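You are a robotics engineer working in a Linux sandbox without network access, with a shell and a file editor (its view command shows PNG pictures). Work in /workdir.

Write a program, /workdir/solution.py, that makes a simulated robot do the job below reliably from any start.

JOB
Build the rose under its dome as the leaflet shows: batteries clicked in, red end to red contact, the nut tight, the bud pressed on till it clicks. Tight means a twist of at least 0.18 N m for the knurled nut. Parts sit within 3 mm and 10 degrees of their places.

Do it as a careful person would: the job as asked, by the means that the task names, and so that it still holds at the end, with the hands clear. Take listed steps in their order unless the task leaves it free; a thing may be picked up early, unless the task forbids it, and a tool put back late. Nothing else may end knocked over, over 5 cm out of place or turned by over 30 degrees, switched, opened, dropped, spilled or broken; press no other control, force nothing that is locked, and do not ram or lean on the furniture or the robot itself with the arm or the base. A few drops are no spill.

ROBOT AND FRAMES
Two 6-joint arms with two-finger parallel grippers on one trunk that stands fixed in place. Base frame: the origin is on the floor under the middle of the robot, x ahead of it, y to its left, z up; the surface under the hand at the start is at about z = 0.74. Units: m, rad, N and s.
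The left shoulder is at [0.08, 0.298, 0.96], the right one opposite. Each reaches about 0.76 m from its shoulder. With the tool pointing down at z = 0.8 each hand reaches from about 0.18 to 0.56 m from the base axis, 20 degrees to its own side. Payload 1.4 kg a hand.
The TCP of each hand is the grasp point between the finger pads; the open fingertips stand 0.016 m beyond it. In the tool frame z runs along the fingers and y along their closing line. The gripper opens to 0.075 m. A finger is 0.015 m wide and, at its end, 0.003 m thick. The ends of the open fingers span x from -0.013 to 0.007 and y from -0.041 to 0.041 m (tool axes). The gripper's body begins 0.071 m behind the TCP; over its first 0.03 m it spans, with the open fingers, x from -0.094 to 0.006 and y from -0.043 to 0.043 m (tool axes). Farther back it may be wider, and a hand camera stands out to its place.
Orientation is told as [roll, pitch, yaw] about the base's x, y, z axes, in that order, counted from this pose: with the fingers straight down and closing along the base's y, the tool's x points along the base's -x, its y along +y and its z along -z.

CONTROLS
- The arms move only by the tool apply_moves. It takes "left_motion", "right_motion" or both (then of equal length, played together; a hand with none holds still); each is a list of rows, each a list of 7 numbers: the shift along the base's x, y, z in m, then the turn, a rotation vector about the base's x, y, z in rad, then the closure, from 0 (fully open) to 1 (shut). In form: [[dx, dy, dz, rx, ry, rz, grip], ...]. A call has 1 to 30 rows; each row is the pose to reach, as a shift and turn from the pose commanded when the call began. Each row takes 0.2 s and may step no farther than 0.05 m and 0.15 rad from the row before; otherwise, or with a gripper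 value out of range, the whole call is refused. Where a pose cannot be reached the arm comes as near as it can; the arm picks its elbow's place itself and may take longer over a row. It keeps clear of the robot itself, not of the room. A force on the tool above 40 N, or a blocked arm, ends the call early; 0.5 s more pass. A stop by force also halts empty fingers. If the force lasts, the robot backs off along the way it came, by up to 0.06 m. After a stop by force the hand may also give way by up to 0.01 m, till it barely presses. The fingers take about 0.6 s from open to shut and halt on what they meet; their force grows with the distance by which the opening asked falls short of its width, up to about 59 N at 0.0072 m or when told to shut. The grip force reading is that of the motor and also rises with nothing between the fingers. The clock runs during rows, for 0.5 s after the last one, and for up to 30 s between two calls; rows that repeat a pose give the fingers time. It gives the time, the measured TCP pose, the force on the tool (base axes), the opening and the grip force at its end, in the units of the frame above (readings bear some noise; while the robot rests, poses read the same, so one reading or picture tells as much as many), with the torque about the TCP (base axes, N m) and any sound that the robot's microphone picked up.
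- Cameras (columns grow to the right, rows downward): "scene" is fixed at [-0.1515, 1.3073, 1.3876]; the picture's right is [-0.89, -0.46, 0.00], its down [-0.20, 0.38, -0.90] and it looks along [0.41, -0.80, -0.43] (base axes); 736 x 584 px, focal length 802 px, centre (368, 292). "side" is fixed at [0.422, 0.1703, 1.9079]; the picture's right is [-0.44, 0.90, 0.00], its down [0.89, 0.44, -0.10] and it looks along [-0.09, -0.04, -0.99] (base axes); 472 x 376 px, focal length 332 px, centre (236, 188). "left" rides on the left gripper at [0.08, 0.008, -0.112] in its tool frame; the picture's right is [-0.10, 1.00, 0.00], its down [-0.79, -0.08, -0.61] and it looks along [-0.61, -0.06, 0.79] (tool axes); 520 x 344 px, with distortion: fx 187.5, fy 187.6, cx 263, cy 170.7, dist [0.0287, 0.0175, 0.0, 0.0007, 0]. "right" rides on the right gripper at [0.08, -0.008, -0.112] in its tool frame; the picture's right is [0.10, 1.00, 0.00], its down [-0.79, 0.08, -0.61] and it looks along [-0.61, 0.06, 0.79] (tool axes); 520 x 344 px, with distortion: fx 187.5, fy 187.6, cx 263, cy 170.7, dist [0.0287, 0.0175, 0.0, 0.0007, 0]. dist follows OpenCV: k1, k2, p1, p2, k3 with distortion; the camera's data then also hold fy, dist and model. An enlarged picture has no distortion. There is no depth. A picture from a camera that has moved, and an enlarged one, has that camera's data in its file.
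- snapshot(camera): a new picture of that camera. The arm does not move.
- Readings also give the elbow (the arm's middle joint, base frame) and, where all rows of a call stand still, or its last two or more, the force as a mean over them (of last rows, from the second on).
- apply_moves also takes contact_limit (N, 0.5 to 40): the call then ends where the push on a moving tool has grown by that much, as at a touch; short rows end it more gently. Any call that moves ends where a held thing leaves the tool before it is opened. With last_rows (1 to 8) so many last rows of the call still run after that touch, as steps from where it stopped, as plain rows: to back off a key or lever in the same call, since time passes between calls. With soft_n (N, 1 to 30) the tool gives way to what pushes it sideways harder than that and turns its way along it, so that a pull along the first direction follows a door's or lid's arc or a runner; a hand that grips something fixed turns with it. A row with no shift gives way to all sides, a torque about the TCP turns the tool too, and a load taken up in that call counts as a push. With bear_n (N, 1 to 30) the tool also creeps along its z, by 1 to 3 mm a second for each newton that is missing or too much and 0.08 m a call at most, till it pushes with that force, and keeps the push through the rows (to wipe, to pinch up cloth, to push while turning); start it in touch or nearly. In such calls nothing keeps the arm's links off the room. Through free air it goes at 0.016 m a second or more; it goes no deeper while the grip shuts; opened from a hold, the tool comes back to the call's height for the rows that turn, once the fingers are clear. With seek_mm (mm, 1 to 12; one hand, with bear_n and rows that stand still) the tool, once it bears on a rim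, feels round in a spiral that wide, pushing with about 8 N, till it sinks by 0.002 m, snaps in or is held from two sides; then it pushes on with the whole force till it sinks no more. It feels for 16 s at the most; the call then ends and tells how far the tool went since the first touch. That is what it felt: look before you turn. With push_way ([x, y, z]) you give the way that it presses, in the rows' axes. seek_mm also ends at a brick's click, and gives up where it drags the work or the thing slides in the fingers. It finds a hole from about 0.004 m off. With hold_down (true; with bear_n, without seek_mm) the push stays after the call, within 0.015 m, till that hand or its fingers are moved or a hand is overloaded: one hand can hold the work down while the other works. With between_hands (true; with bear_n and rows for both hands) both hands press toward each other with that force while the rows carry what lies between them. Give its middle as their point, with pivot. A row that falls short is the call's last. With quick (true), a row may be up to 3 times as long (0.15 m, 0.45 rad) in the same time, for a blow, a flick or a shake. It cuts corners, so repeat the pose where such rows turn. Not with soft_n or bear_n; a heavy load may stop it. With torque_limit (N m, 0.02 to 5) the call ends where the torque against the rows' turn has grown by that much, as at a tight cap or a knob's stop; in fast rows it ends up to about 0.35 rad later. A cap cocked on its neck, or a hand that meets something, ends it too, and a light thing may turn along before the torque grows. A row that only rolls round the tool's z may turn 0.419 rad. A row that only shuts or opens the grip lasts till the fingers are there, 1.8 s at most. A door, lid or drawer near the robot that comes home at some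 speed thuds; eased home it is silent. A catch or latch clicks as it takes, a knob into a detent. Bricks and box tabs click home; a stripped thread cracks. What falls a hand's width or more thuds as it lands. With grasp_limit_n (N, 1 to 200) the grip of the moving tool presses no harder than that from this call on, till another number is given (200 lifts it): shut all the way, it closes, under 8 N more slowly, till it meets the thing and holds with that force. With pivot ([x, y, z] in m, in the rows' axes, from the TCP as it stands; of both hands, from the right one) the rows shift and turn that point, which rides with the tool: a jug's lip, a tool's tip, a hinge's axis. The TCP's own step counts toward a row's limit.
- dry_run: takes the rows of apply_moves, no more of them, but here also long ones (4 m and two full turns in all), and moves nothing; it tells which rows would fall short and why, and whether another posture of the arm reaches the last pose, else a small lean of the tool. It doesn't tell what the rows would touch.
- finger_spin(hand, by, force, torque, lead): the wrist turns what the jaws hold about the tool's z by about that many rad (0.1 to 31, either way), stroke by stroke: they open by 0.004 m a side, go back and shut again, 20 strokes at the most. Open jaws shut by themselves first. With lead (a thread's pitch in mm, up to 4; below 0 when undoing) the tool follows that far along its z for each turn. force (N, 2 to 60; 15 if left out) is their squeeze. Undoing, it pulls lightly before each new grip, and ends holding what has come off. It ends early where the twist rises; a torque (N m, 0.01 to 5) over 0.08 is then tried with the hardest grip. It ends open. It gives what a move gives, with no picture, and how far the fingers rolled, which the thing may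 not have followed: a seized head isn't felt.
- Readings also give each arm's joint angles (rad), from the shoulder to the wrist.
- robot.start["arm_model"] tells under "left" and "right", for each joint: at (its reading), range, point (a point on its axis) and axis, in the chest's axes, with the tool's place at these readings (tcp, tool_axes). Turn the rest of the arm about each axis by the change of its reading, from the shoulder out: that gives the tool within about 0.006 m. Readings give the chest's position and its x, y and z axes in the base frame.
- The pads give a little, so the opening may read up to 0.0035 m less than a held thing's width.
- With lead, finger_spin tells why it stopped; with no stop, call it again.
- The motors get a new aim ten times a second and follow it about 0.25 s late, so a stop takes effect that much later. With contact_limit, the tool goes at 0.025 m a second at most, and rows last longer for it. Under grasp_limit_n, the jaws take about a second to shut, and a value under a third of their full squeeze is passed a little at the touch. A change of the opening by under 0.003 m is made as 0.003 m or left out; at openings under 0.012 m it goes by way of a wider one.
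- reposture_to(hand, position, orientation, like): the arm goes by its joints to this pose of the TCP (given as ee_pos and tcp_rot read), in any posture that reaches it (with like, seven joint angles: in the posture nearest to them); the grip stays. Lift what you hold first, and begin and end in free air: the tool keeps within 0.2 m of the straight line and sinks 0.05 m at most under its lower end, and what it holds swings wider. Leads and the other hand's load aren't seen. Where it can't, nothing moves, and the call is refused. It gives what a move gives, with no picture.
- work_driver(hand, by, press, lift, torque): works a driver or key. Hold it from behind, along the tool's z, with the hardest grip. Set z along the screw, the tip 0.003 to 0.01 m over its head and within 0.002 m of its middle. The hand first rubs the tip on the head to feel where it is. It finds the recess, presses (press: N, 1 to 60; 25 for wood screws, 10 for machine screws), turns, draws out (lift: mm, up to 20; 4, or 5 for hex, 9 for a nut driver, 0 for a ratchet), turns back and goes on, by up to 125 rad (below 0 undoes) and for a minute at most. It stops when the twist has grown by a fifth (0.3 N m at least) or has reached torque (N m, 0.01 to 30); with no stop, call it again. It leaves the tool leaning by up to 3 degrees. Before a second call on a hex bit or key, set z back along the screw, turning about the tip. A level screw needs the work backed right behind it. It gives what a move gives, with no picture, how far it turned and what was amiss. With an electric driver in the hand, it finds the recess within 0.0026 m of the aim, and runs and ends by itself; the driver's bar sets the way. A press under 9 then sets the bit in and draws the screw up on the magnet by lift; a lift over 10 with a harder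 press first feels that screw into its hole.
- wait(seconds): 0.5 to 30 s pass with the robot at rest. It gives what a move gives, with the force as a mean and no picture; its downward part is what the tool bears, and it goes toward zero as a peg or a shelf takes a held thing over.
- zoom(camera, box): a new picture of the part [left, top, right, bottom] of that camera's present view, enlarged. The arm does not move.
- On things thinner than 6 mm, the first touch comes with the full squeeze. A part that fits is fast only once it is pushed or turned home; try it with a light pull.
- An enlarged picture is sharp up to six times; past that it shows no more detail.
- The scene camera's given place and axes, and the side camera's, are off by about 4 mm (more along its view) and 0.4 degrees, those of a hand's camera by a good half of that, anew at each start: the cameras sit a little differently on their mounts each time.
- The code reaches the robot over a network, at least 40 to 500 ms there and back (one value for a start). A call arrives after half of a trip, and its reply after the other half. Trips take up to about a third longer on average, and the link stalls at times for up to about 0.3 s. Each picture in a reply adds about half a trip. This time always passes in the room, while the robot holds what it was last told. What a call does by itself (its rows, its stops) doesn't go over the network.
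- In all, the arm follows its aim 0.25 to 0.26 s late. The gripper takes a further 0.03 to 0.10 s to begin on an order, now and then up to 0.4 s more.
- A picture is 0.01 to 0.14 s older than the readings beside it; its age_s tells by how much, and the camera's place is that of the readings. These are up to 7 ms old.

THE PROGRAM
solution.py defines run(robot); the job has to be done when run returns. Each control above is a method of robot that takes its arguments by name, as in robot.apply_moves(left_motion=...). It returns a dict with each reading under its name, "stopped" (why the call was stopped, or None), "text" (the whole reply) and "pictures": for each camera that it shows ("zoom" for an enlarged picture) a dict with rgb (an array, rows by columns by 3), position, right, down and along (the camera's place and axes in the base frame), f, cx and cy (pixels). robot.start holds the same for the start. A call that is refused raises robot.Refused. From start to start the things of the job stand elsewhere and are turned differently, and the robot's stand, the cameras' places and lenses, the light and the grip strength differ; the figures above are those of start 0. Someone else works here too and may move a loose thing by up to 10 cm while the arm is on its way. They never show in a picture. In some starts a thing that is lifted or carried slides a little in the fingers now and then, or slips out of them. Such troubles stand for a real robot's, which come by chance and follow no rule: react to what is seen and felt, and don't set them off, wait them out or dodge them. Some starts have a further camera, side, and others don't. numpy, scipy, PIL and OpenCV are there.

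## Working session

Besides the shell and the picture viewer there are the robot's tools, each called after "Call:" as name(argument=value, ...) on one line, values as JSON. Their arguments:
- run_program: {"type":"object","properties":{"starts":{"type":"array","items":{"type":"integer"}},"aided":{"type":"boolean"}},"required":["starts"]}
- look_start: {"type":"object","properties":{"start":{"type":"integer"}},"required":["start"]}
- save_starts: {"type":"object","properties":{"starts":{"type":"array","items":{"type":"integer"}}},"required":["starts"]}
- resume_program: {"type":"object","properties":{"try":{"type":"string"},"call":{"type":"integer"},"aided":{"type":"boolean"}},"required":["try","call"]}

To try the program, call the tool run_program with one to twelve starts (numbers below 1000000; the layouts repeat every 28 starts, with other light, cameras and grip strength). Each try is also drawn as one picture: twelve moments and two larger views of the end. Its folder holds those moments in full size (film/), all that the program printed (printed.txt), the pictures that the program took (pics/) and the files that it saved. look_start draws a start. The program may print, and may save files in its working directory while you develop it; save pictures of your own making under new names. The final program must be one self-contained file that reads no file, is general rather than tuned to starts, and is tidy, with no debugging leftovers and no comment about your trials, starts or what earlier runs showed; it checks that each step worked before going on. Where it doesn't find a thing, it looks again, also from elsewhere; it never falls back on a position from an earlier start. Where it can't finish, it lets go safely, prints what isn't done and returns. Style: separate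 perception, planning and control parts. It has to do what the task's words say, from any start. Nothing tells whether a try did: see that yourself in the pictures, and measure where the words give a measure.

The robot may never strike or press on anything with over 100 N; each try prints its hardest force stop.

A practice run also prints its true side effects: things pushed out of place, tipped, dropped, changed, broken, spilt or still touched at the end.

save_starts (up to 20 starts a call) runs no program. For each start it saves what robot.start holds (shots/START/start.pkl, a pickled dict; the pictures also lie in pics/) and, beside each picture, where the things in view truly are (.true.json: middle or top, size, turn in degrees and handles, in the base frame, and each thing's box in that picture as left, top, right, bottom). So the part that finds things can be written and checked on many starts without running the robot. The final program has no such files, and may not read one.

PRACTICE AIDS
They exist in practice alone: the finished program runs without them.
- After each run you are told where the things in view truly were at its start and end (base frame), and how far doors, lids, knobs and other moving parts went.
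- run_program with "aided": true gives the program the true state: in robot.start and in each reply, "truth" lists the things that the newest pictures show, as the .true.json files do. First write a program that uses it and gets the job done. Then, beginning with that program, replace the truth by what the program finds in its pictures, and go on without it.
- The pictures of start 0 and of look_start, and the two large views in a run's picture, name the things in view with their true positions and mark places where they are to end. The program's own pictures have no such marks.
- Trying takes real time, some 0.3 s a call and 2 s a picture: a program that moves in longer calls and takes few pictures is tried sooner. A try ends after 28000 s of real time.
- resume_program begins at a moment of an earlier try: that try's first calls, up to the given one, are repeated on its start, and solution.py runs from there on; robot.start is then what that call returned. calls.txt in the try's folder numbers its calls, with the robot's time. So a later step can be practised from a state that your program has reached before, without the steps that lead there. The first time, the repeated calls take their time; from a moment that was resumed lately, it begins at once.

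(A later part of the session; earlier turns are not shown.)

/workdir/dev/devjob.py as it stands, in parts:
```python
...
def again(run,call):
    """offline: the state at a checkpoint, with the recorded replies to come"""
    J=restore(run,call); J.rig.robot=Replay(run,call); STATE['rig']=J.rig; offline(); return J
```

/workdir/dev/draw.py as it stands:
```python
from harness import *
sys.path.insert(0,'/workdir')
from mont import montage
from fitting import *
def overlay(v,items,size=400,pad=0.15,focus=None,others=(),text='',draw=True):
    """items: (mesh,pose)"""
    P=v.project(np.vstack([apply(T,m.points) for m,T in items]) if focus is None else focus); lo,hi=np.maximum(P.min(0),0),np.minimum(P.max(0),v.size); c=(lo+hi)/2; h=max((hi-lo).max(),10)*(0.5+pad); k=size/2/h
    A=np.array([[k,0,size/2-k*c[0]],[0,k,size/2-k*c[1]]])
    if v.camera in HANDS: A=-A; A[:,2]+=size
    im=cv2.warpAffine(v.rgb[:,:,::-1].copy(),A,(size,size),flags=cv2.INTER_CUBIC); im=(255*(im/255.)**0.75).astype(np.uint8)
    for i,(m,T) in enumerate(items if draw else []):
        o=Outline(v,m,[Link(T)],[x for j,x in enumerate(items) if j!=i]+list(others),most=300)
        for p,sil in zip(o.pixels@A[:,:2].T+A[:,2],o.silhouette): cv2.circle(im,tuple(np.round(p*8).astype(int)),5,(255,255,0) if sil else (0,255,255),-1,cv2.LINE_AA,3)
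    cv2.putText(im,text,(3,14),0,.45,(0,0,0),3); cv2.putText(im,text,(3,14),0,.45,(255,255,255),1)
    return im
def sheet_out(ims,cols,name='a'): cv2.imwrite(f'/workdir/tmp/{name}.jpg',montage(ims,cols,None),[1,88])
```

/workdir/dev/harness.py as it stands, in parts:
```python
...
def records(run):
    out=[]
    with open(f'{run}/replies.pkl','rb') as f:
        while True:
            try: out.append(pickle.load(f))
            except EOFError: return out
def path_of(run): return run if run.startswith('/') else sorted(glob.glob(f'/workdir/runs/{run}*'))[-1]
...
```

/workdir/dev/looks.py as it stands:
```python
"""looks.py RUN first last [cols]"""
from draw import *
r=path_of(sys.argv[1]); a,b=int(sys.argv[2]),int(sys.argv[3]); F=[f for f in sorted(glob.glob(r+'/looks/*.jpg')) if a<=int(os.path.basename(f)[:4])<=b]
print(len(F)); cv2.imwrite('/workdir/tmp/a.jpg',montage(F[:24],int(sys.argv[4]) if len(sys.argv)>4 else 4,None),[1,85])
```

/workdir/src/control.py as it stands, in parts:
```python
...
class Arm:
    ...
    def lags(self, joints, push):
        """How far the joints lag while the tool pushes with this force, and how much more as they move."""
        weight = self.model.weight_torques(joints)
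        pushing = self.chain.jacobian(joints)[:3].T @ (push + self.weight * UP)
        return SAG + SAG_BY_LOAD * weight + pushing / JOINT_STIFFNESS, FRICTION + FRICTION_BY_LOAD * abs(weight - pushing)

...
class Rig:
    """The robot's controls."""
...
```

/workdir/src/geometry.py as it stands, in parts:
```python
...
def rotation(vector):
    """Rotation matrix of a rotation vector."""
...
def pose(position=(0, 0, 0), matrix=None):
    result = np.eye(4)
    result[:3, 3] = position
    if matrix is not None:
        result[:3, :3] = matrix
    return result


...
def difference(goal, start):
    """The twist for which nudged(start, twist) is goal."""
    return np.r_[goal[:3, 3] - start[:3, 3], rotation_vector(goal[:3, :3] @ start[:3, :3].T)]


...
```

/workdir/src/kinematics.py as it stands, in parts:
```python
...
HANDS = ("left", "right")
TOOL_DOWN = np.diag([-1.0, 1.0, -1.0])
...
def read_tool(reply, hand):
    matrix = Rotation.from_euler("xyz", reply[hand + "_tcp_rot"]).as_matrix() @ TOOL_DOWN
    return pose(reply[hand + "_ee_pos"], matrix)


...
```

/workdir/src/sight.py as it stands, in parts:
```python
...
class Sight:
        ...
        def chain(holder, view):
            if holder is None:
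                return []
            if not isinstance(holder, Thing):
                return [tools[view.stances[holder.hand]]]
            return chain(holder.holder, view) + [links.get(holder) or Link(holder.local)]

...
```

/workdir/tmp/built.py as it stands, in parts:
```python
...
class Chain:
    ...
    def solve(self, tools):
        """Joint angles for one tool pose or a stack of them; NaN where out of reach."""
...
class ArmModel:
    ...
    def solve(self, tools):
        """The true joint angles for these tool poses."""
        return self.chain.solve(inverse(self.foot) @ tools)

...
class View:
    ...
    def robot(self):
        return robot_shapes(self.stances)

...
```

```bash
cd /workdir; sed -n 1,121p src/shapes.py; sed -n 146,170p src/shapes.py
```

```text
import numpy as np
from geometry import *
from meshes import *

# ----------------------------------------------------------------------------
# The shapes of the kit's parts and of the things on the bench, in millimetres.
# Each stands on z = 0 with its axis along z, as it does in the finished rose.
# ----------------------------------------------------------------------------
TABLE_HEIGHT = 0.74
BATTERY_SIDE, BATTERY_HEIGHT = 29, 21
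PETAL_CIRCLE = 13


def at(x=0, y=0, z=0, yaw=0, pitch=0, roll=0):
    """A pose from millimetres and degrees."""
    return pose(np.array([x, y, z]) * MM, rotation(UP * yaw * DEG) @ rotation(Y_AXIS * pitch * DEG)
                @ rotation(X_AXIS * roll * DEG))


def rod(radius, low, high, colour, square=False):
    return lathe([(0, low), (radius, low), (radius, high), (0, high)], colour, 8 if square else 12,
                 square=range(4) if square else ())


def base_shape():
    """The label faces -y and the red contacts stand on the +x side."""
    label = [[(76 * np.sin(angle), -76 * np.cos(angle), z) for angle in np.linspace(-19.2, 19.2, 7) * DEG] for z in (8, 23.6)]
    solids = [lathe([(0, 0), (69, 0), (69, 3.3), (76, 3.3), (76, 28), (73, 36), (64.5, 36), (64.5, 30), (52, 30), (52, 10),
                     (0, 10)], BROWN, 48),
              sheet(np.array(label), 0.7, BRASS),
              lathe([(0, 10), (8, 10), (8, 53), (7, 54), (3.25, 54), (3.25, 27), (0, 27)], BRASS, 24, square=(4, 5))]
    for y in (-BATTERY_SIDE, BATTERY_SIDE):
        for x, colour in ((16, RED), (-16, WHITE)):
            solids.append(block((x - 2.9, y - 7.4, 10), (x + 2.9, y + 7.4, 14), DARK))
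            solids += [block((x - 2.9, y + 7.4 * way, 10), (x + 2.9, y + 10.3 * way, 21.3), DARK) for way in (1, -1)]
            solids.append(block((26.3 * np.sign(x), y - 3.8, 10), (28.1 * np.sign(x), y + 3.8, 26), colour))
    return Mesh(*solids)


def battery_shape():
    """Centred on its middle, the red end up."""
    return Mesh(lathe([(0, -25), (7, -25), (7, 8.8), (7, 23.7), (2.6, 23.7), (2.6, 25.2), (0, 25.2)],
                      [DARK, DARK, RED, RED, WHITE, WHITE], 20))


def stem_shape():
    return Mesh(lathe([(0, 0), (2.4, 0), (3, 0.8), (3, 105), (2.44, 106), (0, 106)], GREEN, 8, square=range(6)),
                lathe([(0, 105), (2.5, 105), (2.5, 110.4), (1.5, 112), (0, 112)], GREEN, 16))


def leaf_shape():
    """The blade points along +x."""
    x = np.array([8.6, 11.8, 14.9, 18.5, 21.5, 24.9, 27.8, 29.4, 31.2, 34.5, 37.6, 40.8, 44.1, 47.2, 50.1])
    half = np.array([0.5, 2.9, 6.5, 11.3, 12.1, 14.8, 13.6, 14, 14.6, 12, 11.5, 8.2, 6.4, 3.3, 0.9])
    u = (x - x[0]) / np.ptp(x)
    z = 8.63 + 8.58 * u + 4 * u * (1 - u) * (3.28 + 2.06 * u)
    blade = np.stack([np.stack([x, side * half, z + 0.28 * abs(side) * half], 1) for side in (-1, 0, 1)], 1)
    collar = lathe([(3.25, 0), (6.1, 0), (7, 0.9), (7, 13.1), (6.1, 14), (3.25, 14)], GREEN, 24, True, (0, 5))
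    return Mesh(collar, sheet(blade, 1.16, GREEN), rod(1.3, 6, 9.6, GREEN).at(at(z=8.5, pitch=90)))


def calyx_shape():
    cup = lathe([(3.25, 0), (7.1, 0), (7, 2), (16.4, 6.6), (19.5, 11), (19.5, 19), (3.25, 19)], GREEN, 32, True, (0, 6))
    holes = [block((PETAL_CIRCLE - 2.25, -2.25, 18), (PETAL_CIRCLE + 2.25, 2.25, 19.02), DARK).at(at(yaw=90 * k))
             for k in range(4)]
    return Mesh(cup, *holes)


def petal_wall(up, across):
    """Points of a petal's wall for shares up (0 to 1) and across (-1 to 1); the tab's root is the origin."""
    t = up * (1 - 0.23 * across ** 2 - 0.02 * across ** 4)
    radius = 14.86 + 13.59 * t ** 0.72 + 4 * t * (1 - t) * (11.64 - 3.86 * t) + 14.28 * t ** 6
    angle = np.interp(up, [0, 0.1, 0.2, 0.3, 0.4, 1], [10.3, 24, 32.3, 37.2, 39.5, 39.8]) * across * DEG
    return np.stack([radius * np.cos(angle) - PETAL_CIRCLE, radius * np.sin(angle), 0.68 + 39.56 * t], -1)


def petal_shape():
    """The flower's outside is +x."""
    wall = petal_wall(np.linspace(0, 1, 11)[:, None], np.linspace(-1, 1, 9))
    tab = lathe([(0, -12), (1.1, -12), (2, -11.1), (2, 1.5), (0, 1.5)], RED, 8, square=range(5))
    return Mesh(sheet(wall, 1.33, RED), tab)


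def ring_shape(lobes, height, radius, half_angle, bulge, overlap):
    across = np.linspace(-1, 1, 7)
    t = np.linspace(0, 1, 7)[:, None] ** 1.3 * (1 - 0.2 * across ** 2)
    out = (7.5 + (radius - 7.5) * np.sin(t * np.pi / 2) + 4 * t * (1 - t) * bulge * (1.85 - 1.7 * t)
           + across * (overlap + (1 - overlap) * t))
    angle = half_angle * DEG * across
    wall = np.stack([out * np.cos(angle), out * np.sin(angle), 5.3 + (height - 5.3) * t], -1)
    hub = lathe([(4.47, 0), (7.5, 0), (7.5, 10), (4.47, 10)], RED, 16, True)
    return Mesh(hub, *[sheet(wall, 1, RED).at(at(yaw=360 * k / lobes)) for k in range(lobes)])


def dome_shape():
    crown = [(61 * np.cos(t), 112 + 48 * np.sin(t)) for t in np.linspace(0, np.pi / 2, 8)]
    knob = [(0, 159.2), (10.8, 159.2), (6.8, 162.9), (6.8, 167), (11.8, 170), (11.8, 180), (9.3, 182), (0, 182)]
    return Mesh(lathe([(61, 0)] + crown, GLASS, 40), lathe(knob, BRASS, 24))


def far_board_shape():
    return Mesh(block((-55, -135, 0), (55, 135, 16), WOOD), *[rod(4, 15, 28, WOOD).at(at(-30, y)) for y in (-10, 90)])


def near_board_shape():
    pegs = [(-30, -47.5, 3, 26), (-30, 37.5, 3, 26), (-30, 122.5, 3, 26), (30, 57.5, 3, 21), (30, -52.5, 2.2, 18)]
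    return Mesh(block((-55, -137.5, 0), (55, 137.5, 12), WOOD),
                *[rod(half, 11, top, WOOD, True).at(at(x, y)) for x, y, half, top in pegs])


def cradle_shape():
    return Mesh(block((-40, -35, 0), (40, 35, 8), WOOD),
                *[block((x - 1.5, y - 3, 7), (x + 1.5, y + 3, 15.5), WOOD) for x in (-31, -13, 13, 31) for y in (-16, 16)])


def tray_shape():
    corners = np.array([(-1, -1, 0), (1, -1, 0), (1, 1, 0), (-1, 1, 0)])
    return Mesh(capped([corners * (48 - inset, 58.5 - inset, 0) + (0, 0, z)
                        for inset, z in ((0, 0), (0, 23), (2.5, 23), (2.5, 3))], RED))



BASE = Kind("base", base_shape(), BROWN)
BATTERY = Kind("battery", battery_shape(), RED, 0, [(90, 0)], 2)
COVER = Kind("cover", Mesh(lathe([(8.6, 0), (56, 0), (56, 4), (17, 4), (15, 14), (8.6, 14)], GREEN, 40, True)), GREEN, 0)
NUT = Kind("nut", Mesh(lathe([(8.4, 0), (15.5, 0), (15.5, 8.4), (14.5, 9.4), (8.4, 9.4)], BRASS, 32, True)), BRASS, 0)
STEM = Kind("stem", stem_shape(), GREEN, 4)
LEAF = Kind("leaf", leaf_shape(), GREEN, 1, [(21, 0), (23.5, 28), (23.5, -28)], 3)
CALYX = Kind("calyx", calyx_shape(), GREEN, 4)
PETAL = Kind("petal", petal_shape(), RED, 1, [(65.5, 9), (65.5, -9)], 4)
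LARGE_RING = Kind("large ring", ring_shape(5, 41.6, 25.5, 46.1, 2.95, 0.26), RED, 5)
SMALL_RING = Kind("small ring", ring_shape(3, 36.6, 17.5, 76.8, 1.45, 0.09), RED, 3)
BUD = Kind("bud", Mesh(lathe([(0, 7), (2.6, 7), (2.6, 0.8), (3.4, 0), (6.2, 0), (6.9, 6), (8.5, 14), (8.5, 25.7),
                              (4, 34), (0, 34)], PINK, 20)), PINK, 0, [(90, 0), (0, 0)])
DOME = Kind("dome", dome_shape(), BRASS, 0)
FAR_BOARD = Kind("far board", far_board_shape(), WOOD)
NEAR_BOARD = Kind("near board", near_board_shape(), WOOD)
CRADLE = Kind("cradle", cradle_shape(), WOOD, 2)
TRAY = Kind("tray", tray_shape(), RED, 2)
LEAFLET = Kind("leaflet", leaflet_shape(), WHITE)
```

```bash
cd /workdir/runs; sed -n '/===== right petal/,/===== bud/p' 031_start29/notes.txt | grep -v refit| cut -c1-150 | head -90
```

```text
[635] ===== right petal t=1074
[636] PLAN back petal left 5.6 37.3 w 44.0 None
[639] before pick petal 0.83 d[0.4 0.7 -2.2 1deg] le/sc
[639] PLAN back petal left 2.4 43.9 w 3.6 makeshift None
[642] before pick petal 0.83 d[0.3 -0.2 0.1 0deg] le/sc
[644] at grasp [-0. -2.7 0.8] elbow 0.79
[646] at grasp [-0.2 1.2 -0.7] elbow 0.81
[647] shut 0.5 48.2
[648] TROUBLE stopped in row 4 (left hand): the held thing left the tool; the commanded pose is now the measured one
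[650] TROUBLE the petal is not where it was
[669] [0.674 0.1384] [('petal', 0.73), ('petal', 0.42), ('petal', 0.34)]
[669] found petal 0.73 [688.4 141.3 744.3] 6.0
[669] PLAN back petal left 0.7 44.1 w 45.6 makeshift None
[672] before pick petal 0.83 d[0.7 0.8 -2.3 1deg] le/sc
[672] PLAN back petal left 2.4 34.0 w 6.0 makeshift None
[675] before pick petal 0.84 d[0.2 0.3 0.1 0deg] le/sc
[676] at grasp [ 0.1 -0.5 -0.1] elbow 0.79
[677] shut 1.6 35.5
[680] hold petal 0.89 d[-3.9 2.8 4.4 10deg] le/sc
[685] before handover petal 0.88 d[0.1 0.2 0.3 1deg] ri/sc/le
[686] at grasp [ 1.8 -0.9 4.4] elbow 1.81
[688] at grasp [1.7 1.1 2.1] elbow 1.82
[690] at grasp [ 0.8 -0.9 0.7] elbow 1.83
[691] shut 3.4 35.3
[695] hold petal 0.82 d[0.4 0.5 -2.8 3deg] ri/sc
[700] before handover petal 0.85 d[0.1 0.0 0.1 1deg] le/ri
[701] at grasp [0.1 0.8 0.9] elbow 1.18
[702] shut 4.2 35.2
[706] hold petal 0.85 d[-1.7 2.2 0.9 6deg] le/ri
[706] seat 0.5 61.9 0.0
[712] aim petal 0.82 d[-0.4 0.0 1.0 1deg] calyx 0.76 d[-0.0 -0.3 -0.1 1deg] le/ri/sc
[712] hover [-2.4 -2. 22.2]
[716] aim petal 0.86 d[-0.0 0.0 -0.0 0deg] calyx 0.77 d[0.1 0.1 -0.2 1deg] le/ri/sc
[716] hover [ 0. -0.1 16.9]
[721] lowered [0. 0. 0.] [-1. -0.6 14. ] [ 1.3 3.5 13.1] 12.0
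[723] pushed [ 3.2 4.4 11.1] snap
[727] aim petal 0.83 d[4.6 -2.3 3.2 0deg] calyx 0.75 d[-0.0 0.1 0.0 2deg] le/ri/sc
[730] lowered [0.3 0.3 0. ] [ 1. 0.8 15.5] [1. 0.8 8.6] 12.0
[732] pushed [2. 0.3 2.3] snap
[733] down [0.2 4.8 3.5] 0.0
[735] pushed [1.1 5.5 3.2]
[740] raw [ 1.3 -0.7 0.4]
[740] CHECK petal 0.86 d[1.3 -0.7 0.4 4deg] calyx 0.80 d[0.1 -0.4 0.1 1deg] [ 1.3 -0.7 0.4] 4 le/ri/sc
[740] ===== back petal t=1260
[741] PLAN large ring left 4.1 24.2 w 53.0 None
[744] before pick large ring 0.89 d[0.8 2.4 -1.6 1deg] le/sc
[745] at grasp [2.7 0.2 2. ] elbow 0.98
[747] at grasp [-3.2 0.4 -1.5] elbow 1.02
[749] at grasp [-0.5 -0.4 -0.3] elbow 0.98
[750] shut 51.5 16.0
[753] hold large ring 0.87 d[2.5 0.0 -1.2 0deg] le/sc
[753] stage [405.3 -49.9 740. ]
[757] PLAN large ring right 0.2 25.0 w 53.0 None
[761] before pick large ring 0.82 d[-0.8 -0.0 1.0 1deg] ri/sc
[762] at grasp [ 1.9 -1.6 2. ] elbow 1.85
[764] at grasp [0.6 0.5 1.7] elbow 1.85
[765] shut 51.7 17.0
[768] hold large ring 0.84 d[2.2 -0.2 0.0 1deg] ri/sc
[768] seat 0.1 24.2 8.0
[773] aim large ring 0.85 d[0.2 -0.1 -0.0 0deg] stem 0.89 d[-0.0 0.4 -0.0 0deg] ri/sc/si
[773] hover [ 2.6 -2.4 38.1]
[777] aim large ring 0.83 d[-0.0 -0.0 -0.1 0deg] stem 0.91 d[-0.0 -0.1 -0.1 0deg] ri/sc/si
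[777] hover [ 1.2 -0.5 37.2]
[781] lowered [0. 0. 0.] [ 0.6 0.3 30.4] [ 2.9 0.2 24.7] 27.0
[783] pushed [-3.6 -0.2 22.5] snap
[787] aim large ring 0.82 d[-0.1 0.0 0.0 0deg] stem 0.90 d[-0.0 -0.0 -0.0 0deg] ri/sc/si
[792] lowered [-0.3 -0.3 0. ] [-0.5 -0.2 27.8] [ 8.9 -0.2 28.9] 27.0
[794] pushed [ 8.1 -1.2 27.9] snap
[798] aim large ring 0.83 d[0.1 -0.0 -0.1 0deg] stem 0.89 d[0.1 -0.2 -0.0 0deg] ri/sc/si
[802] lowered [0. 1.3 0. ] [ 0.7 1.8 30.1] [ 7.6 0.4 28.7] 27.0
[804] pushed [ 5.9 0.1 28.1] snap
[808] aim large ring 0.83 d[0.1 0.0 -0.0 0deg] stem 0.91 d[-0.0 -0.1 0.0 1deg] ri/sc/si
[813] lowered [ 1. -1.7 0. ] [ 1.1 -2.7 29.1] [ 4.9 -2.9 30. ] 27.0
[815] pushed [-2.1 -3.3 22.6] snap
[819] aim large ring 0.82 d[-0.1 -0.0 0.0 0deg] stem 0.91 d[-0.4 0.1 -0.3 1deg] ri/sc/si
[823] lowered [-2.3 -0.3 0. ] [-0.6 -0.7 31.1] [ 0.2 0.1 23.9] 27.0
[825] pushed [-5.1 0.7 21.9] snap
[829] aim large ring 0.82 d[0.0 -0.0 0.0 0deg] stem 0.89 d[0.3 0.4 0.1 1deg] ri/sc/si
[831] lowered [2.7 1. 0. ] [ 3. -0.6 30.9] [ 9.6 -0.3 28.8] 27.0
[833] pushed [ 6.6 0.4 28.8] snap
[837] aim large ring 0.84 d[0.1 -0.0 -0.1 0deg] stem 0.90 d[0.2 -0.1 -0.0 1deg] ri/sc/si
[842] lowered [-2. 2. 0.] [-3.6 0.6 30.4] [ 3.5 2.3 22.9] 27.0
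[844] pushed [-3. 2.5 8.5] snap
[845] down [-0.2 2.5 9.1] 8.0
[850] raw [ 0.4 0.2 -0.1]
[850] CHECK large ring 0.84 d[0.4 0.2 -0.1 1deg] stem 0.85 d[0.6 0.5 0.2 1deg] [ 0.4 0.2 -0.1] 0 ri/sc/si
[850] ===== large ring t=1432
[851] PLAN small ring right 1.1 60.6 w 36.0 None
[854] before pick small ring 0.86 d[-0.1 0.6 -1.6 2deg] ri/si
[855] at grasp [ 3.6 -1.1 3.1] elbow 1.06
```

```bash
cd /workdir/dev; python3 - <<'E'
from harness import *
for run,a,b in (('031_start29',777,846),):
  for n,name,kw,r in records(path_of(run)):
    if a<=n<=b and name=='apply_moves':
        h='left' if 'left_motion' in kw else 'right'
        print(n,h,len(kw[h+'_motion']),np.round(np.array(kw[h+'_motion'][-1][:3])*1e3,1),np.round(np.array(r[h+'_ee_pos'])*1e3,1),'F',r[h+'_force'],'w',r[h+'_width'],r.get('heard') or '',r['stopped'] or '')
E
python3 looks.py 031_start29 787 798 3
```

```text
778 right 4 [ 0.3 -0.8 -3.4] [ 537.5 -239.5  932.2] F [4.5, 0.1, 0.8] w 0.0517  
779 right 4 [ 0.4 -2.9  0. ] [ 537.1 -241.   931.2] F [4.5, 0.8, 0.0] w 0.0517  
780 right 4 [-1.6  1.8 -2.8] [ 535.3 -240.2  927.1] F [6.4, 0.7, 0.8] w 0.0517  
781 right 8 [  1.5  -0.8 -11.2] [ 537.4 -240.4  920.9] F [3.9, 0.1, 1.3] w 0.0517  
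782 right 4 [-11.5  -1.6 -16. ] [ 531.8 -241.4  917.5] F [1.8, -0.5, 3.7] w 0.0517  
783 right 1 [5.5 0.7 8.3] [ 532.  -241.2  917.9] F [-2.5, -0.7, -0.9] w 0.0517  
784 right 4 [ 6.8  1.6 28.1] [ 535.5 -239.7  933.1] F [1.2, 0.0, -0.8] w 0.0517  
788 right 4 [-1.  -3.6 -6.2] [ 536.2 -241.1  932.1] F [4.0, 1.0, 0.3] w 0.0517  
789 right 4 [-0.2 -1.3 -6. ] [ 536.5 -241.8  931.7] F [-0.6, 0.6, 0.5] w 0.0517  
790 right 4 [-1.2  0.7  2.4] [ 536.7 -241.5  930. ] F [3.1, 0.9, 0.8] w 0.0517  
791 right 4 [-2.   2.8 -2.3] [ 534.  -240.6  924.4] F [3.8, 0.5, 0.8] w 0.0517  
792 right 7 [  2.   -0.2 -21.2] [ 541.9 -239.9  923.4] F [1.6, 0.2, 4.3] w 0.0517  
793 right 4 [-6.7 -0.9 -9.8] [ 541.7 -240.   922.9] F [-1.7, 0.2, 5.3] w 0.0517  
794 right 1 [13.1  1.7 21.1] [ 542.1 -240.3  923.7] F [-7.6, -0.7, -2.4] w 0.0517  
795 right 4 [-7.5  0.6 18.2] [ 535.7 -240.   932.6] F [1.0, 0.2, -0.5] w 0.0517  
799 right 4 [ 3.   2.8 -2.7] [ 536.5 -237.9  932. ] F [3.3, 0.0, 0.3] w 0.0517  
800 right 4 [ 0.6 -4.3  0. ] [ 537.9 -240.   932.4] F [2.9, 0.3, 0.3] w 0.0517  
801 right 4 [-1.6  0.4 -3.7] [ 535.9 -239.7  926.5] F [4.4, 0.2, -0.3] w 0.0517  
802 right 8 [  0.9  -1.1 -18.8] [ 541.4 -239.8  923.3] F [-1.7, 0.5, 2.0] w 0.0517  
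803 right 4 [ -8.6  -1.2 -13.2] [ 540.6 -240.   922.9] F [0.4, -0.1, 5.5] w 0.0517  
804 right 1 [12.3  1.5 20.2] [ 541.  -240.2  923.6] F [-7.8, -0.5, -1.7] w 0.0517  
805 right 4 [-3.1  2.9 20.9] [ 537.2 -239.   928.5] F [0.7, -0.3, -1.5] w 0.0517  
809 right 4 [ 1.6 -6.4 -6. ] [ 538.1 -242.2  928.8] F [3.2, 0.3, 1.0] w 0.0517  
810 right 4 [0. 0. 0.] [ 538.2 -242.9  929.3] F [2.6, 0.3, -0.3] w 0.0517  
811 right 4 [-0.9 -0.5 -1.8] [ 538.6 -243.   929.2] F [3.2, 0.9, 1.4] w 0.0517  
812 right 4 [-1.  -0.5 -1.9] [ 537.  -244.2  925.3] F [3.8, 1.1, 0.6] w 0.0517  
813 right 8 [ 1.8  2.5 -9.3] [ 539.8 -243.2  925. ] F [2.0, 0.0, 1.7] w 0.0517  
814 right 4 [-11.6  -1.5 -14.5] [ 533.5 -244.1  917.6] F [-3.4, -0.3, 1.6] w 0.0517  
815 right 1 [6.7 0.8 7.6] [ 534.4 -244.   917.9] F [-6.8, -0.4, -2.0] w 0.0517  
816 right 4 [ 6.3  4.2 26.6] [ 540.1 -242.1  929.9] F [0.4, -0.5, -1.4] w 0.0517  
820 right 4 [-5.4  0.1 -6.8] [ 537.4 -240.7  929.3] F [4.5, 0.8, 0.4] w 0.0517  
821 right 4 [ 0.4 -3.2  0. ] [ 535.8 -242.6  929.6] F [4.3, 0.9, 0.9] w 0.0517  
822 right 4 [-1.8  0.7 -2.4] [ 534.7 -242.4  927.4] F [5.0, 0.1, 0.2] w 0.0517  
823 right 8 [  1.6   2.1 -10.6] [ 535.1 -240.9  919.7] F [3.4, 0.5, 0.6] w 0.0517  
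824 right 4 [-11.9  -1.6 -16.6] [ 529.6 -241.5  917.2] F [-1.4, -1.4, 0.6] w 0.0517  
825 right 1 [6.6 0.8 8.4] [ 530.9 -241.1  917.3] F [-5.9, -1.7, -1.4] w 0.0517  
826 right 4 [ 7.4 -3.  27.9] [ 536.1 -242.7  932.1] F [-3.3, -0.9, -3.1] w 0.0517  
830 right 4 [  0.4   4.1 -20.6] [ 537.2 -241.2  925.7] F [-2.2, -1.5, -0.7] w 0.0517  
831 right 8 [1.2 0.4 1.2] [ 542.3 -240.1  923.9] F [5.1, -0.1, 2.7] w 0.0517  
832 right 4 [ -8.8  -2.  -14.1] [ 539.7 -240.5  923.4] F [2.0, -0.5, 3.2] w 0.0517  
833 right 1 [ 9.2  1.2 11.9] [ 540.2 -240.3  924.1] F [2.3, -0.4, 1.7] w 0.0517  
834 right 4 [-2.9  0.7 17.6] [ 538.8 -239.7  931.8] F [4.4, 0.2, 1.4] w 0.0517  
838 right 4 [-2.6  3.6 -2.4] [ 534.8 -237.7  929.5] F [6.9, 0.5, 1.5] w 0.0517  
839 right 4 [ 0.2 -1.4 -0. ] [ 534.7 -238.   929.2] F [5.1, -0.2, 0.2] w 0.0517  
840 right 4 [-1.5 -1.4 -1.6] [ 534.2 -238.4  928.4] F [2.9, 0.1, 0.3] w 0.0517  
841 right 4 [-1.5 -0.8 -1.3] [ 531.1 -240.2  926.8] F [7.8, 1.7, 1.8] w 0.0517  
842 right 8 [  1.7   2.7 -23.9] [ 536.4 -237.3  917.6] F [0.6, -0.8, 2.4] w 0.0517  
843 right 4 [ -9.4  -1.4 -12.9] [ 531.  -237.8  901.9] F [1.3, 0.5, 0.9] w 0.0517  
844 right 1 [7.2 1.  6.3] [ 532.3 -237.6  904.4] F [-5.9, -0.6, -2.9] w 0.0517  
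845 right 5 [2.9 0.1 9.4] [ 533.8 -237.4  905.6] F [4.0, -0.3, 0.3] w 0.0517  
846 right 1 [0. 0. 0.] [ 533.7 -237.9  905.3] F [-0.5, -1.0, 0.0] w 0.0598  
6
```

View /workdir/tmp/a.jpg

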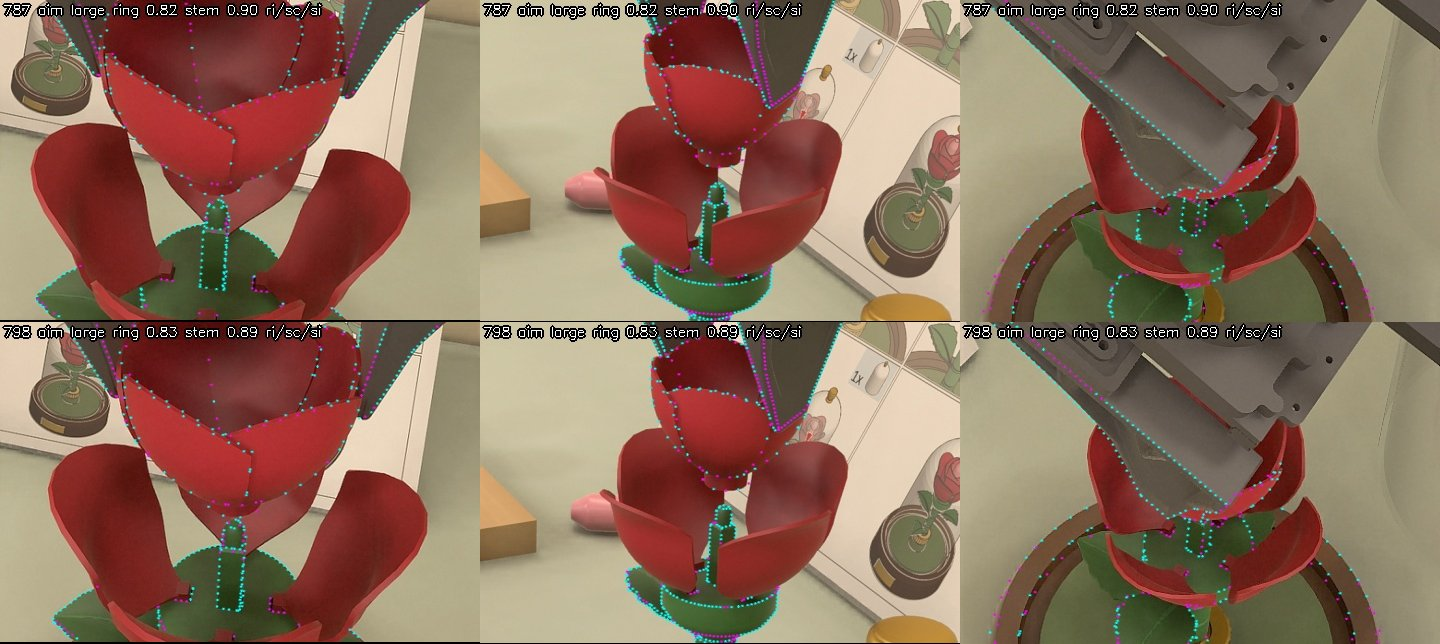

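```bash
cd /workdir/dev; export OMP_NUM_THREADS=1; cat > t.py <<'E'
from devjob import *
import control
J=again('031_start29',740)
orig=Rig.play
def play(s,poses,*a,**k):
    h=list(poses)[0]; arm=s.arms[h]; j0=arm.joints; c0=arm.chain.solve(arm.command); lag0=arm.stance.lag
    try: orig(s,poses,*a,**k)
    finally:
        n=s.robot.n
        if 777<n<846:
            st,fr=arm.lags(arm.joints,np.zeros(3))
            f=lambda x:' '.join('%5.1f'%v for v in x*1e3)
            print(n,'dcmd',f(arm.chain.solve(arm.command)-c0),'| dq',f(arm.joints-j0),'| lag',f(arm.stance.lag-st))
            if n==778: print('friction',f(fr),'standing',f(st),arm.joints)
Rig.play=play
try: J.run()
except End as e: print(e)
E
timeout 280 python3 t.py 2>&1 | head -60
```

```text
778 dcmd  -1.6   2.2   9.9 -11.0  -1.8  -8.7 | dq   2.8  -1.3  10.3 -16.2   0.0  -1.2 | lag   2.5 -20.6  37.0 -24.2  -5.8  -1.9
friction   3.6  14.0   6.0   4.3   4.9   4.5 standing  -0.4  -2.2  -2.5   1.8  -0.0   0.0 [ 0.1231  0.651   1.1955  0.8877  1.5583 -0.0349]
779 dcmd  -5.7   0.0   0.0   0.0   0.0  -3.6 | dq  -2.1  -0.1   4.3  -2.0  -0.5  -2.3 | lag   0.0 -20.5  33.0 -22.3  -5.3  -3.2
780 dcmd   3.7  -5.6  19.9 -14.1   0.2   5.5 | dq   1.6  -3.3  20.4 -13.9   0.4   1.4 | lag   1.5 -22.6  32.4 -22.6  -5.5   0.8
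781 dcmd  -2.1  11.4  25.9 -35.3  -0.0   0.8 | dq  -0.1  -1.1  27.0 -35.9  -0.2   0.4 | lag   0.1 -11.3  31.4 -22.0  -5.4   1.2
782 dcmd   0.0  34.6  -6.6  48.7   0.9   0.1 | dq  -2.2   0.8   1.4  19.9  -1.9  -0.3 | lag   1.6  19.3  23.9   5.0  -2.7   1.5
783 dcmd  -0.0  -6.0 -19.1  -0.6   0.0  -0.0 | dq   0.7   4.2  -7.1   7.4   1.4   0.2 | lag   1.2  10.1  12.7  -2.6  -4.1   1.4
784 dcmd   1.3 -34.8 -44.2  22.1  -1.0  -2.1 | dq   2.1  -6.1 -41.7  30.7  -1.4  -0.3 | lag   0.6 -15.9  10.4 -10.6  -3.7  -0.5
788 dcmd  -5.8  -0.1  23.7 -18.0   1.9  -6.9 | dq  -1.1  -3.8  11.0 -13.6   0.0  -1.8 | lag  -2.6 -12.6  22.3 -14.7  -1.9  -5.5
789 dcmd  -1.9  13.0   0.0   0.0   1.8  -0.0 | dq  -1.1   0.6  -2.2  -0.3  -0.0   0.2 | lag  -3.2  -1.4  24.3 -14.4  -0.1  -5.7
790 dcmd   2.5 -19.2  24.2 -17.8   2.0   0.1 | dq  -0.3   0.4   8.3  -9.2   1.2   0.2 | lag  -1.3 -19.1  39.2 -22.5   0.6  -5.8
791 dcmd   5.9  -6.7  19.7 -12.9  -1.4   0.6 | dq   2.0  -1.4  23.3 -13.1   0.0  -5.4 | lag   1.3 -24.0  35.8 -22.3  -0.8   0.2
792 dcmd  -2.4  47.4   1.8 -18.7  -1.9   8.7 | dq   0.3   2.6  -0.4 -33.9   0.7   6.8 | lag  -0.4  16.6  37.9  -8.0  -3.3   2.1
793 dcmd  -0.0  26.6 -13.2  36.6   0.3   0.1 | dq  -0.8   6.7 -13.1  10.4  -1.4  -1.5 | lag   0.1  34.7  37.8  16.5  -1.6   3.8
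794 dcmd  -0.0 -22.9 -34.0 -13.0   0.0   0.0 | dq  -1.9  12.3 -18.2  19.7  -0.7  -0.1 | lag   1.4   3.0  23.0 -14.2  -1.0   3.9
795 dcmd   4.3 -38.6  -9.7  46.6   2.2  -4.0 | dq   3.1 -16.2  -8.0  36.2   1.6   0.0 | lag   2.3 -17.5  21.5  -4.5  -0.4  -0.2
799 dcmd   2.9  -1.1  15.7 -29.8  -7.1  -4.8 | dq   3.5  -1.5   4.5  -7.6  -1.3  -1.1 | lag   1.9 -17.1  32.0 -25.3  -5.8  -3.9
800 dcmd  -9.0   0.0  -0.0   0.0   0.0  -1.0 | dq  -2.6   0.0  -0.1  -4.1  -0.2  -0.5 | lag  -2.5 -17.1  32.0 -21.4  -5.6  -4.4
801 dcmd   1.3  -6.1  24.2 -18.0   0.1   1.2 | dq   1.4  -2.6  26.3 -19.3   0.3   0.4 | lag  -2.6 -20.3  30.1 -20.2  -5.7  -3.5
802 dcmd  -2.4  30.3  21.7 -31.5   0.0   0.2 | dq  -3.8  -3.3  18.8 -43.5  -4.1  -0.2 | lag  -1.7  10.2  32.9  -8.8  -1.7  -3.1
803 dcmd   0.0  30.3  -7.7  37.8   0.7  -0.0 | dq  -0.7   4.6 -12.3  13.5  -0.7   0.4 | lag  -1.2  33.5  37.1  14.0  -0.4  -3.5
804 dcmd   0.0 -21.6 -33.3 -10.3   0.0   0.0 | dq  -0.1   9.7 -13.2  15.2   0.8  -0.1 | lag  -1.1   5.2  18.3 -10.0  -1.2  -3.4
805 dcmd  10.1 -33.3 -25.7  42.7   9.5  -1.3 | dq   2.4  -2.0 -13.0  29.3   5.2  -0.1 | lag   4.1 -23.2   6.4   2.6   2.6  -4.6
809 dcmd -17.3  -2.2  28.5 -32.0 -13.7 -11.0 | dq  -1.2  -0.0  -1.8  -1.9  -0.5  -5.7 | lag  -7.0 -25.2  34.7 -25.6  -9.8 -10.0
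810 dcmd   0.0   0.0   0.0   0.0   0.0   0.0 | dq  -2.0   0.0  -2.1   2.1  -0.2  -0.4 | lag  -5.5 -25.2  36.7 -27.6  -9.6  -9.6
811 dcmd  -0.8  -3.7  12.9  -9.1  -0.3  -0.8 | dq   0.2  -1.1   1.6  -2.4   0.0  -0.1 | lag  -6.1 -27.6  47.3 -33.9  -9.9 -10.3
812 dcmd  -0.9  -4.4  14.4  -9.9  -0.4  -0.9 | dq  -3.6  -5.2  23.5 -16.6  -0.5  -1.4 | lag  -4.3 -26.9  38.8 -27.6  -9.8  -9.7
813 dcmd   4.8  11.8  18.4 -30.4   0.9   1.9 | dq  -1.0 -11.4  20.9 -32.3  -4.0  -5.1 | lag  -0.4  -5.9  36.5 -25.8  -5.1  -2.6
814 dcmd  -0.0  33.6 -11.7  55.3   0.6   0.1 | dq  -0.2  14.6  -4.9  26.9  -0.8  -0.4 | lag  -0.3  11.3  30.1   0.7  -3.7  -2.1
815 dcmd  -0.0  -0.0 -25.7   0.1   0.0  -0.0 | dq  -1.7   7.3 -11.6   8.9  -0.2   0.3 | lag   0.9   4.7  16.9  -7.6  -3.5  -2.4
816 dcmd   7.5 -37.7 -32.3  10.6   2.2   5.0 | dq   1.3  -0.6 -35.5  14.0   0.1  -0.0 | lag   5.1 -28.8  19.9 -10.7  -1.5   2.6
820 dcmd   0.6 -10.3  40.5 -17.8  -2.5   3.2 | dq   4.6  -8.6  14.5  -3.8   0.0   3.6 | lag   2.3 -30.4  44.1 -23.8  -3.9   2.2
821 dcmd  -6.7  -0.0   0.0  -0.0  -1.7  -7.5 | dq  -2.1  -7.2   8.0  -0.1   0.1  -1.3 | lag  -0.8 -23.9  36.7 -23.8  -5.7  -4.1
822 dcmd   2.1  -6.8  20.2 -13.2   0.1  -1.1 | dq  -0.2  -3.1  15.6 -11.5  -0.2  -0.4 | lag   0.8 -27.3  41.0 -25.4  -5.4  -4.8
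823 dcmd   4.1  11.0  24.9 -36.0   0.2   0.4 | dq   1.4  -3.3  35.7 -39.2  -1.7  -0.2 | lag   2.6 -14.4  30.9 -22.3  -3.6  -4.3
824 dcmd  -0.0  35.5  -6.0  49.6   0.7   0.0 | dq   0.8   1.7  -3.9  24.2  -0.2  -1.7 | lag   2.1  16.2  28.9   1.4  -2.8  -2.6
825 dcmd   0.0  -2.7 -24.4   0.1   0.0   0.0 | dq   0.1  12.5 -18.8  14.7   0.4   0.3 | lag   2.0   2.5  23.6 -12.4  -3.2  -2.9
826 dcmd  -7.5 -37.5 -38.5  16.7   2.6   2.4 | dq  -3.1  -7.7 -36.6  20.4  -1.3  -1.5 | lag  -1.0 -24.5  21.9 -15.7   0.6   1.1
830 dcmd  11.8  47.6  -2.6  -7.4  15.3  20.9 | dq   1.7  12.6  -2.0  -6.1   9.6  15.2 | lag   5.9   7.3  21.4 -17.0   5.6   6.8
831 dcmd   0.4 -26.7  45.1 -49.1   0.2   0.4 | dq   2.2  -6.9  27.0 -49.8   2.5   2.0 | lag   4.7 -10.6  38.3 -16.3   3.3   5.2
832 dcmd  -1.6  34.8 -13.6  45.5   0.0  -0.6 | dq   0.6   4.3 -13.8  22.8  -0.4   1.8 | lag   3.2  17.0  38.4   4.9   3.7   2.8
833 dcmd  -0.0  -3.3 -34.7  -0.6  -0.0  -0.0 | dq   0.6  11.7 -18.3  17.1   2.0   2.0 | lag   2.8   3.4  23.1 -11.7   1.7   0.8
834 dcmd  -0.7 -36.1  -7.8  25.0 -10.5  -8.8 | dq   0.4  -6.5 -16.0  23.4  -3.4  -3.6 | lag   2.0 -23.4  30.8 -10.2  -4.9  -4.5
838 dcmd   7.1 -21.6  46.5 -37.0  -0.3  11.7 | dq   5.5 -16.5  35.7 -19.6   0.5   2.0 | lag   3.0 -28.2  40.9 -26.6  -5.7   5.3
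839 dcmd  -3.0   0.0  -0.0   0.0   0.0   0.9 | dq  -0.2  -2.0   4.4  -3.1  -0.3  -0.3 | lag   1.1 -26.5  36.8 -23.7  -5.4   6.4
840 dcmd  -2.5  -6.7  16.9 -10.0  -0.0  -0.1 | dq  -0.7 -11.5  22.3 -19.8  -1.0   3.2 | lag  -0.1 -22.2  31.7 -14.4  -4.5   3.2
841 dcmd  -0.4  -6.5  15.4  -8.8   1.0  -4.6 | dq  -3.3  -7.1  15.7   0.3  -0.2  -0.2 | lag   1.9 -21.8  31.5 -23.0  -3.4  -1.2
842 dcmd   6.2  48.2  12.1 -30.1   2.4  -2.4 | dq   4.3  15.2   9.4 -39.1  -0.2  -1.3 | lag   3.1   8.3  34.0 -14.6  -0.9  -2.3
843 dcmd  -0.0  30.4  -9.1  42.5   0.3   0.0 | dq   0.3  33.1  -0.1  15.6  -0.4  -3.5 | lag   3.0   6.0  25.4  10.5  -0.2   1.2
844 dcmd   0.0  -0.0 -20.7  -6.5  -0.0   0.0 | dq   0.5   5.6 -17.5  13.6   1.4   1.5 | lag   2.6   1.0  22.4  -8.4  -1.6  -0.3
845 dcmd  -0.9 -59.0  71.0 -78.9   1.2   8.4 | dq  -0.3 -28.4  51.6 -56.7   0.3   5.5 | lag   2.1 -26.9  40.6 -29.0  -0.8   2.6
dome: it is not in its seat
The rose stands under its dome.
```

```bash
cd /workdir/dev; export OMP_NUM_THREADS=1; cat > t.py <<'E'
from harness import *
from kinematics import *
log=records(path_of('031_start29'))
for n,name,kw,r in log:
    if 640<=n<=690 and 'right_ee_pos' in r and name not in('zoom','snapshot'):
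        print(n,name,[k for k in kw if 'motion' in k],np.round(np.array(r['left_ee_pos'])*1e3,1),np.round(np.array(r['right_ee_pos'])*1e3,1),r['right_force'],(r.get('stopped') or '')[:30])
print([r['text'] for n,name,kw,r in log if n==648][0][:700])
E
timeout 280 python3 t.py 2>&1 | head -60
```

```text
640 apply_moves ['left_motion'] [624.4 105.4 797.9] [ 241.4 -379.4 1157.9] [1.2, 0.0, 1.6] 
643 apply_moves ['left_motion'] [624.3 105.5 797.7] [ 241.4 -379.4 1157.9] [0.7, -0.5, 2.0] 
644 apply_moves ['left_motion'] [656.6 110.  767.1] [ 241.3 -379.4 1157.9] [0.0, 0.0, 0.4] 
645 apply_moves ['left_motion'] [642.9 106.3 783.5] [ 241.3 -379.4 1157.9] [1.1, 0.1, 0.9] 
646 apply_moves ['left_motion'] [656.3 113.4 765.6] [ 241.3 -379.4 1157.8] [0.5, 0.0, 0.1] 
647 apply_moves ['left_motion'] [661.9 113.4 775.6] [ 241.3 -379.4 1157.8] [0.4, -0.1, 0.5] 
648 apply_moves ['left_motion'] [662.6 115.1 803.9] [ 241.3 -379.4 1157.8] [1.1, 1.2, 1.0] stopped in row 4 (left hand): 
649 apply_moves ['left_motion'] [663.1 114.9 846.5] [ 241.4 -379.3 1157.8] [-0.1, 0.8, -0.5] 
650 reposture_to [] [664.  114.6 849.4] [ 241.4 -379.3 1157.8] [0.2, -0.3, 0.4] 
652 apply_moves ['left_motion'] [631.9 122.9 969.7] [ 241.4 -379.3 1157.8] [-0.5, 0.1, 0.0] 
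653 apply_moves ['left_motion'] [ 252.7  385.  1162.5] [ 241.4 -379.3 1157.8] [0.9, 0.1, -0.5] 
654 apply_moves ['left_motion'] [496.9 255.8 981.6] [ 241.4 -379.3 1157.8] [-0.1, 0.4, 0.0] 
656 apply_moves ['left_motion'] [497.   74.4 982.5] [ 241.4 -379.3 1157.8] [-0.4, 0.0, 0.4] 
658 apply_moves ['left_motion'] [497.3  74.5 985. ] [ 241.3 -379.3 1157.8] [-0.4, 0.1, -0.2] 
660 apply_moves ['left_motion'] [ 252.7  384.6 1160.8] [ 241.4 -379.3 1157.8] [-0.1, 0.5, -0.2] 
661 apply_moves ['right_motion'] [ 252.7  384.7 1160.7] [ 501.4 -259.9  978.8] [-3.0, 1.2, -0.8] 
663 apply_moves ['right_motion'] [ 252.6  384.7 1160.6] [ 501.1  -84.7 1099.5] [0.6, 0.7, -0.3] 
665 apply_moves ['right_motion'] [ 252.6  384.7 1160.5] [502.5 -83.1 980.8] [4.2, 1.2, 0.9] 
667 apply_moves ['right_motion'] [ 252.5  384.7 1160.4] [ 245.  -380.3 1158.8] [-1.5, -0.4, -2.5] 
670 apply_moves ['left_motion'] [632.3 124.  795.6] [ 244.9 -380.5 1159.2] [0.3, -0.2, -1.4] 
673 apply_moves ['left_motion'] [640.4 155.3 802. ] [ 244.6 -380.3 1159.2] [-0.1, -0.3, -1.2] 
676 apply_moves ['left_motion'] [666.1 156.5 765.3] [ 244.6 -380.3 1159.4] [0.3, 0.4, -2.3] 
677 apply_moves ['left_motion'] [674.5 154.2 778. ] [ 244.5 -380.3 1159.5] [0.2, 0.2, -0.7] 
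678 apply_moves ['left_motion'] [676.6 153.9 818. ] [ 244.4 -380.6 1159.5] [0.5, -0.7, -0.7] 
681 apply_moves ['left_motion'] [411.9 -67.6 915.5] [ 244.3 -380.5 1159.7] [0.5, -0.4, 0.6] 
682 apply_moves ['right_motion'] [412.1 -67.8 916.4] [ 390.8 -123.4  967.1] [-0.9, -1.6, 0.6] 
686 apply_moves ['right_motion'] [412.1 -67.9 916.8] [ 399.1 -108.7  929.7] [0.1, -0.9, 0.6] 
687 apply_moves ['right_motion'] [412.1 -68.  916.9] [ 397.4 -115.7  946.6] [0.1, 0.2, -1.8] 
688 apply_moves ['right_motion'] [412.  -68.1 916.8] [ 399.1 -107.2  927.4] [0.5, 0.1, 1.9] 
689 apply_moves ['right_motion'] [412.  -68.2 916.9] [ 395.9 -114.7  945.2] [-0.1, 0.0, -2.7] 
690 apply_moves ['right_motion'] [412.  -68.2 917. ] [ 397.9 -108.5  925.9] [-0.2, 0.2, 1.9] 
t: 1099.2
left_ee_pos: [0.6626, 0.1151, 0.8039]
left_tcp_rot: [0.573, -0.594, -0.665]
left_force: [-0.4, 0.0, -2.3]
left_torque: [0.02, -0.04, 0.01]
left_width: 0.0
left_grip_force: 31.8
left_joint angles: [0.421, 1.222, 0.0, 0.785, 0.433, 1.995, -0.222]
left_elbow: [0.3049, 0.1911, 1.05]
right_ee_pos: [0.2413, -0.3794, 1.1578]
right_tcp_rot: [-0.031, -0.77, -0.386]
right_force: [1.1, 1.2, 1.0]
right_torque: [-0.01, 0.02, -0.04]
right_width: 0.0161
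right_grip_force: 0.1
right_joint angles: [-0.387, -0.552, 0.0, 1.59, 1.332, 1.6, -0.002]
right_elbow: [-0.0499, -0.255, 1.1849]
left joints allow a turn about the tool's z of: [1.745, -2.269]
chest position: [-0.0, 0.0001, 0.96]
chest axes: [[1.0
```

```bash
cd /workdir/dev; export OMP_NUM_THREADS=1; cat > t.py <<'E'
from harness import *
from kinematics import *
from geometry import *
from scipy.spatial.transform import Rotation
for run in ('031_start29','031_start30'):
  log=records(path_of(run)); print(run)
  for h in HANDS:
    cmd=None; rows=[]
    for n,name,kw,r in log:
        if name=='reposture_to' and kw['hand']==h and 'refused' not in r:
            cmd=pose(kw['position'],Rotation.from_euler('xyz',kw['orientation']).as_matrix()@np.linalg.inv(TOOL_DOWN))
        if name=='apply_moves' and h+'_motion' in kw and cmd is not None and 'refused' not in r:
            d=np.array(kw[h+'_motion'][-1]); cmd=pose(cmd[:3,3]+d[:3],rotation(d[3:6])@cmd[:3,:3])
            if r['stopped']: cmd=read_tool(r,h)
            else: rows.append(np.r_[n,difference(cmd,read_tool(r,h))*1e3,r[h+'_force']])
    rows=np.array(rows)
    for part in np.array_split(rows,8): print(h,int(part[0,0]),np.round(np.median(part[:,1:],0),1))
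E
timeout 280 python3 t.py 2>&1 | head -60
```

```text
031_start29
left 12 [-0.7  0.4 -2.2 -0.6  3.5 -2.6  0.4 -0.2  0.9]
left 369 [-0.7  0.6 -3.1 -1.1  2.9  0.1 -1.  -0.6  0.2]
left 476 [-0.6 -0.3  3.6 -4.8 -6.5 -0.8 -0.1 -0.2 -0.4]
left 596 [-0.6  0.1 -0.6  1.9 -0.2 -1.2  0.8 -1.   0.2]
left 631 [-1.3  0.3 -3.8  0.3  8.2  0.5 -0.2  0.   0.8]
left 678 [-0.5 -0.3 -1.3  1.1  2.1  0.7 -0.4  0.3  0. ]
left 729 [-0.6  1.3 -4.4  3.6  4.4  2.2 -0.1  0.1  0.3]
left 756 [-1.6 -0.9 -2.2  1.2  1.4 -2.1  0.3  0.1  1. ]
right 12 [-0.1  0.2 -3.  -0.8  0.5 -0.5  0.2  0.1  0.1]
right 182 [-1.9 -0.5 -4.8 -1.7  8.7 -1.7 -1.1 -0.   0.6]
right 265 [-2.9 -0.3 -7.7 -2.3 11.7 -4.   0.  -0.2  1.6]
right 350 [-0.7  0.7 -2.7 -0.9 -1.7 -0.8  0.4 -0.2  0.8]
right 466 [-1.1 -0.1 -5.7 -2.4  5.3 -0.  -0.6 -0.2  0.7]
right 604 [-2.3 -0.3  0.1  2.6 -3.   2.   0.5  0.2  0.6]
right 816 [-3.3  0.7 -2.4 -0.8  1.8  3.3  1.2  0.   0.6]
right 922 [  1.2   1.5   4.8   5.4 -13.7   3.1   1.2   0.1  -0.2]
031_start30
left 12 [ 0.7 -0.5  0.2 -2.3 -2.3 -1.7 -1.2 -0.8 -1.4]
left 82 [-2.4 -0.5 -1.7  1.4  3.3 -0.3  0.2 -0.1  0.3]
left 424 [ -2.   -0.  -10.6   6.7  12.9  -3.3   0.1   0.3   1.5]
left 441 [ 0.6  1.   3.4 -2.6 -6.5 -1.5 -0.8  0.2 -0.4]
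left 482 [-1.1  0.4 -2.6 -1.9 -0.6 -3.  -0.2  0.4  0.3]
left 520 [-0.3  0.2 -2.8  2.4  3.9 -0.1 -0.9  0.1 -0.7]
left 559 [ 1.1  0.7  7.8 -5.3 -8.4 -1.  -1.7  1.  -0.1]
left 574 [-1.4  0.  -0.7  0.8 -3.2 -1.   1.  -0.4  0.2]
right 12 [-1.2  0.1 -4.2  0.4  6.1  0.7 -0.6 -0.   0.5]
right 153 [-1.4  0.1 -4.2  2.   7.9 -0.3  0.1  0.   1. ]
right 215 [-1.4 -0.6 -4.7  6.4  7.5 -5.3  0.6  0.2  0.8]
right 260 [-0.5 -0.6 -5.9  1.6  6.8 -5.6  0.   0.   1.4]
right 317 [-1.   0.5 -4.2  0.7  5.7 -1.5 -0.3 -0.1  0.8]
right 390 [-0.3  0.1 -5.2 -1.7  7.2  0.6  0.1  0.2  0.4]
right 507 [-0.5  0.8 -3.3  1.1  1.   0.4  0.2 -0.1  0.6]
right 616 [ 0.8  0.7 -2.8  0.5 -1.7 -1.3  0.1  0.4  0.4]
```

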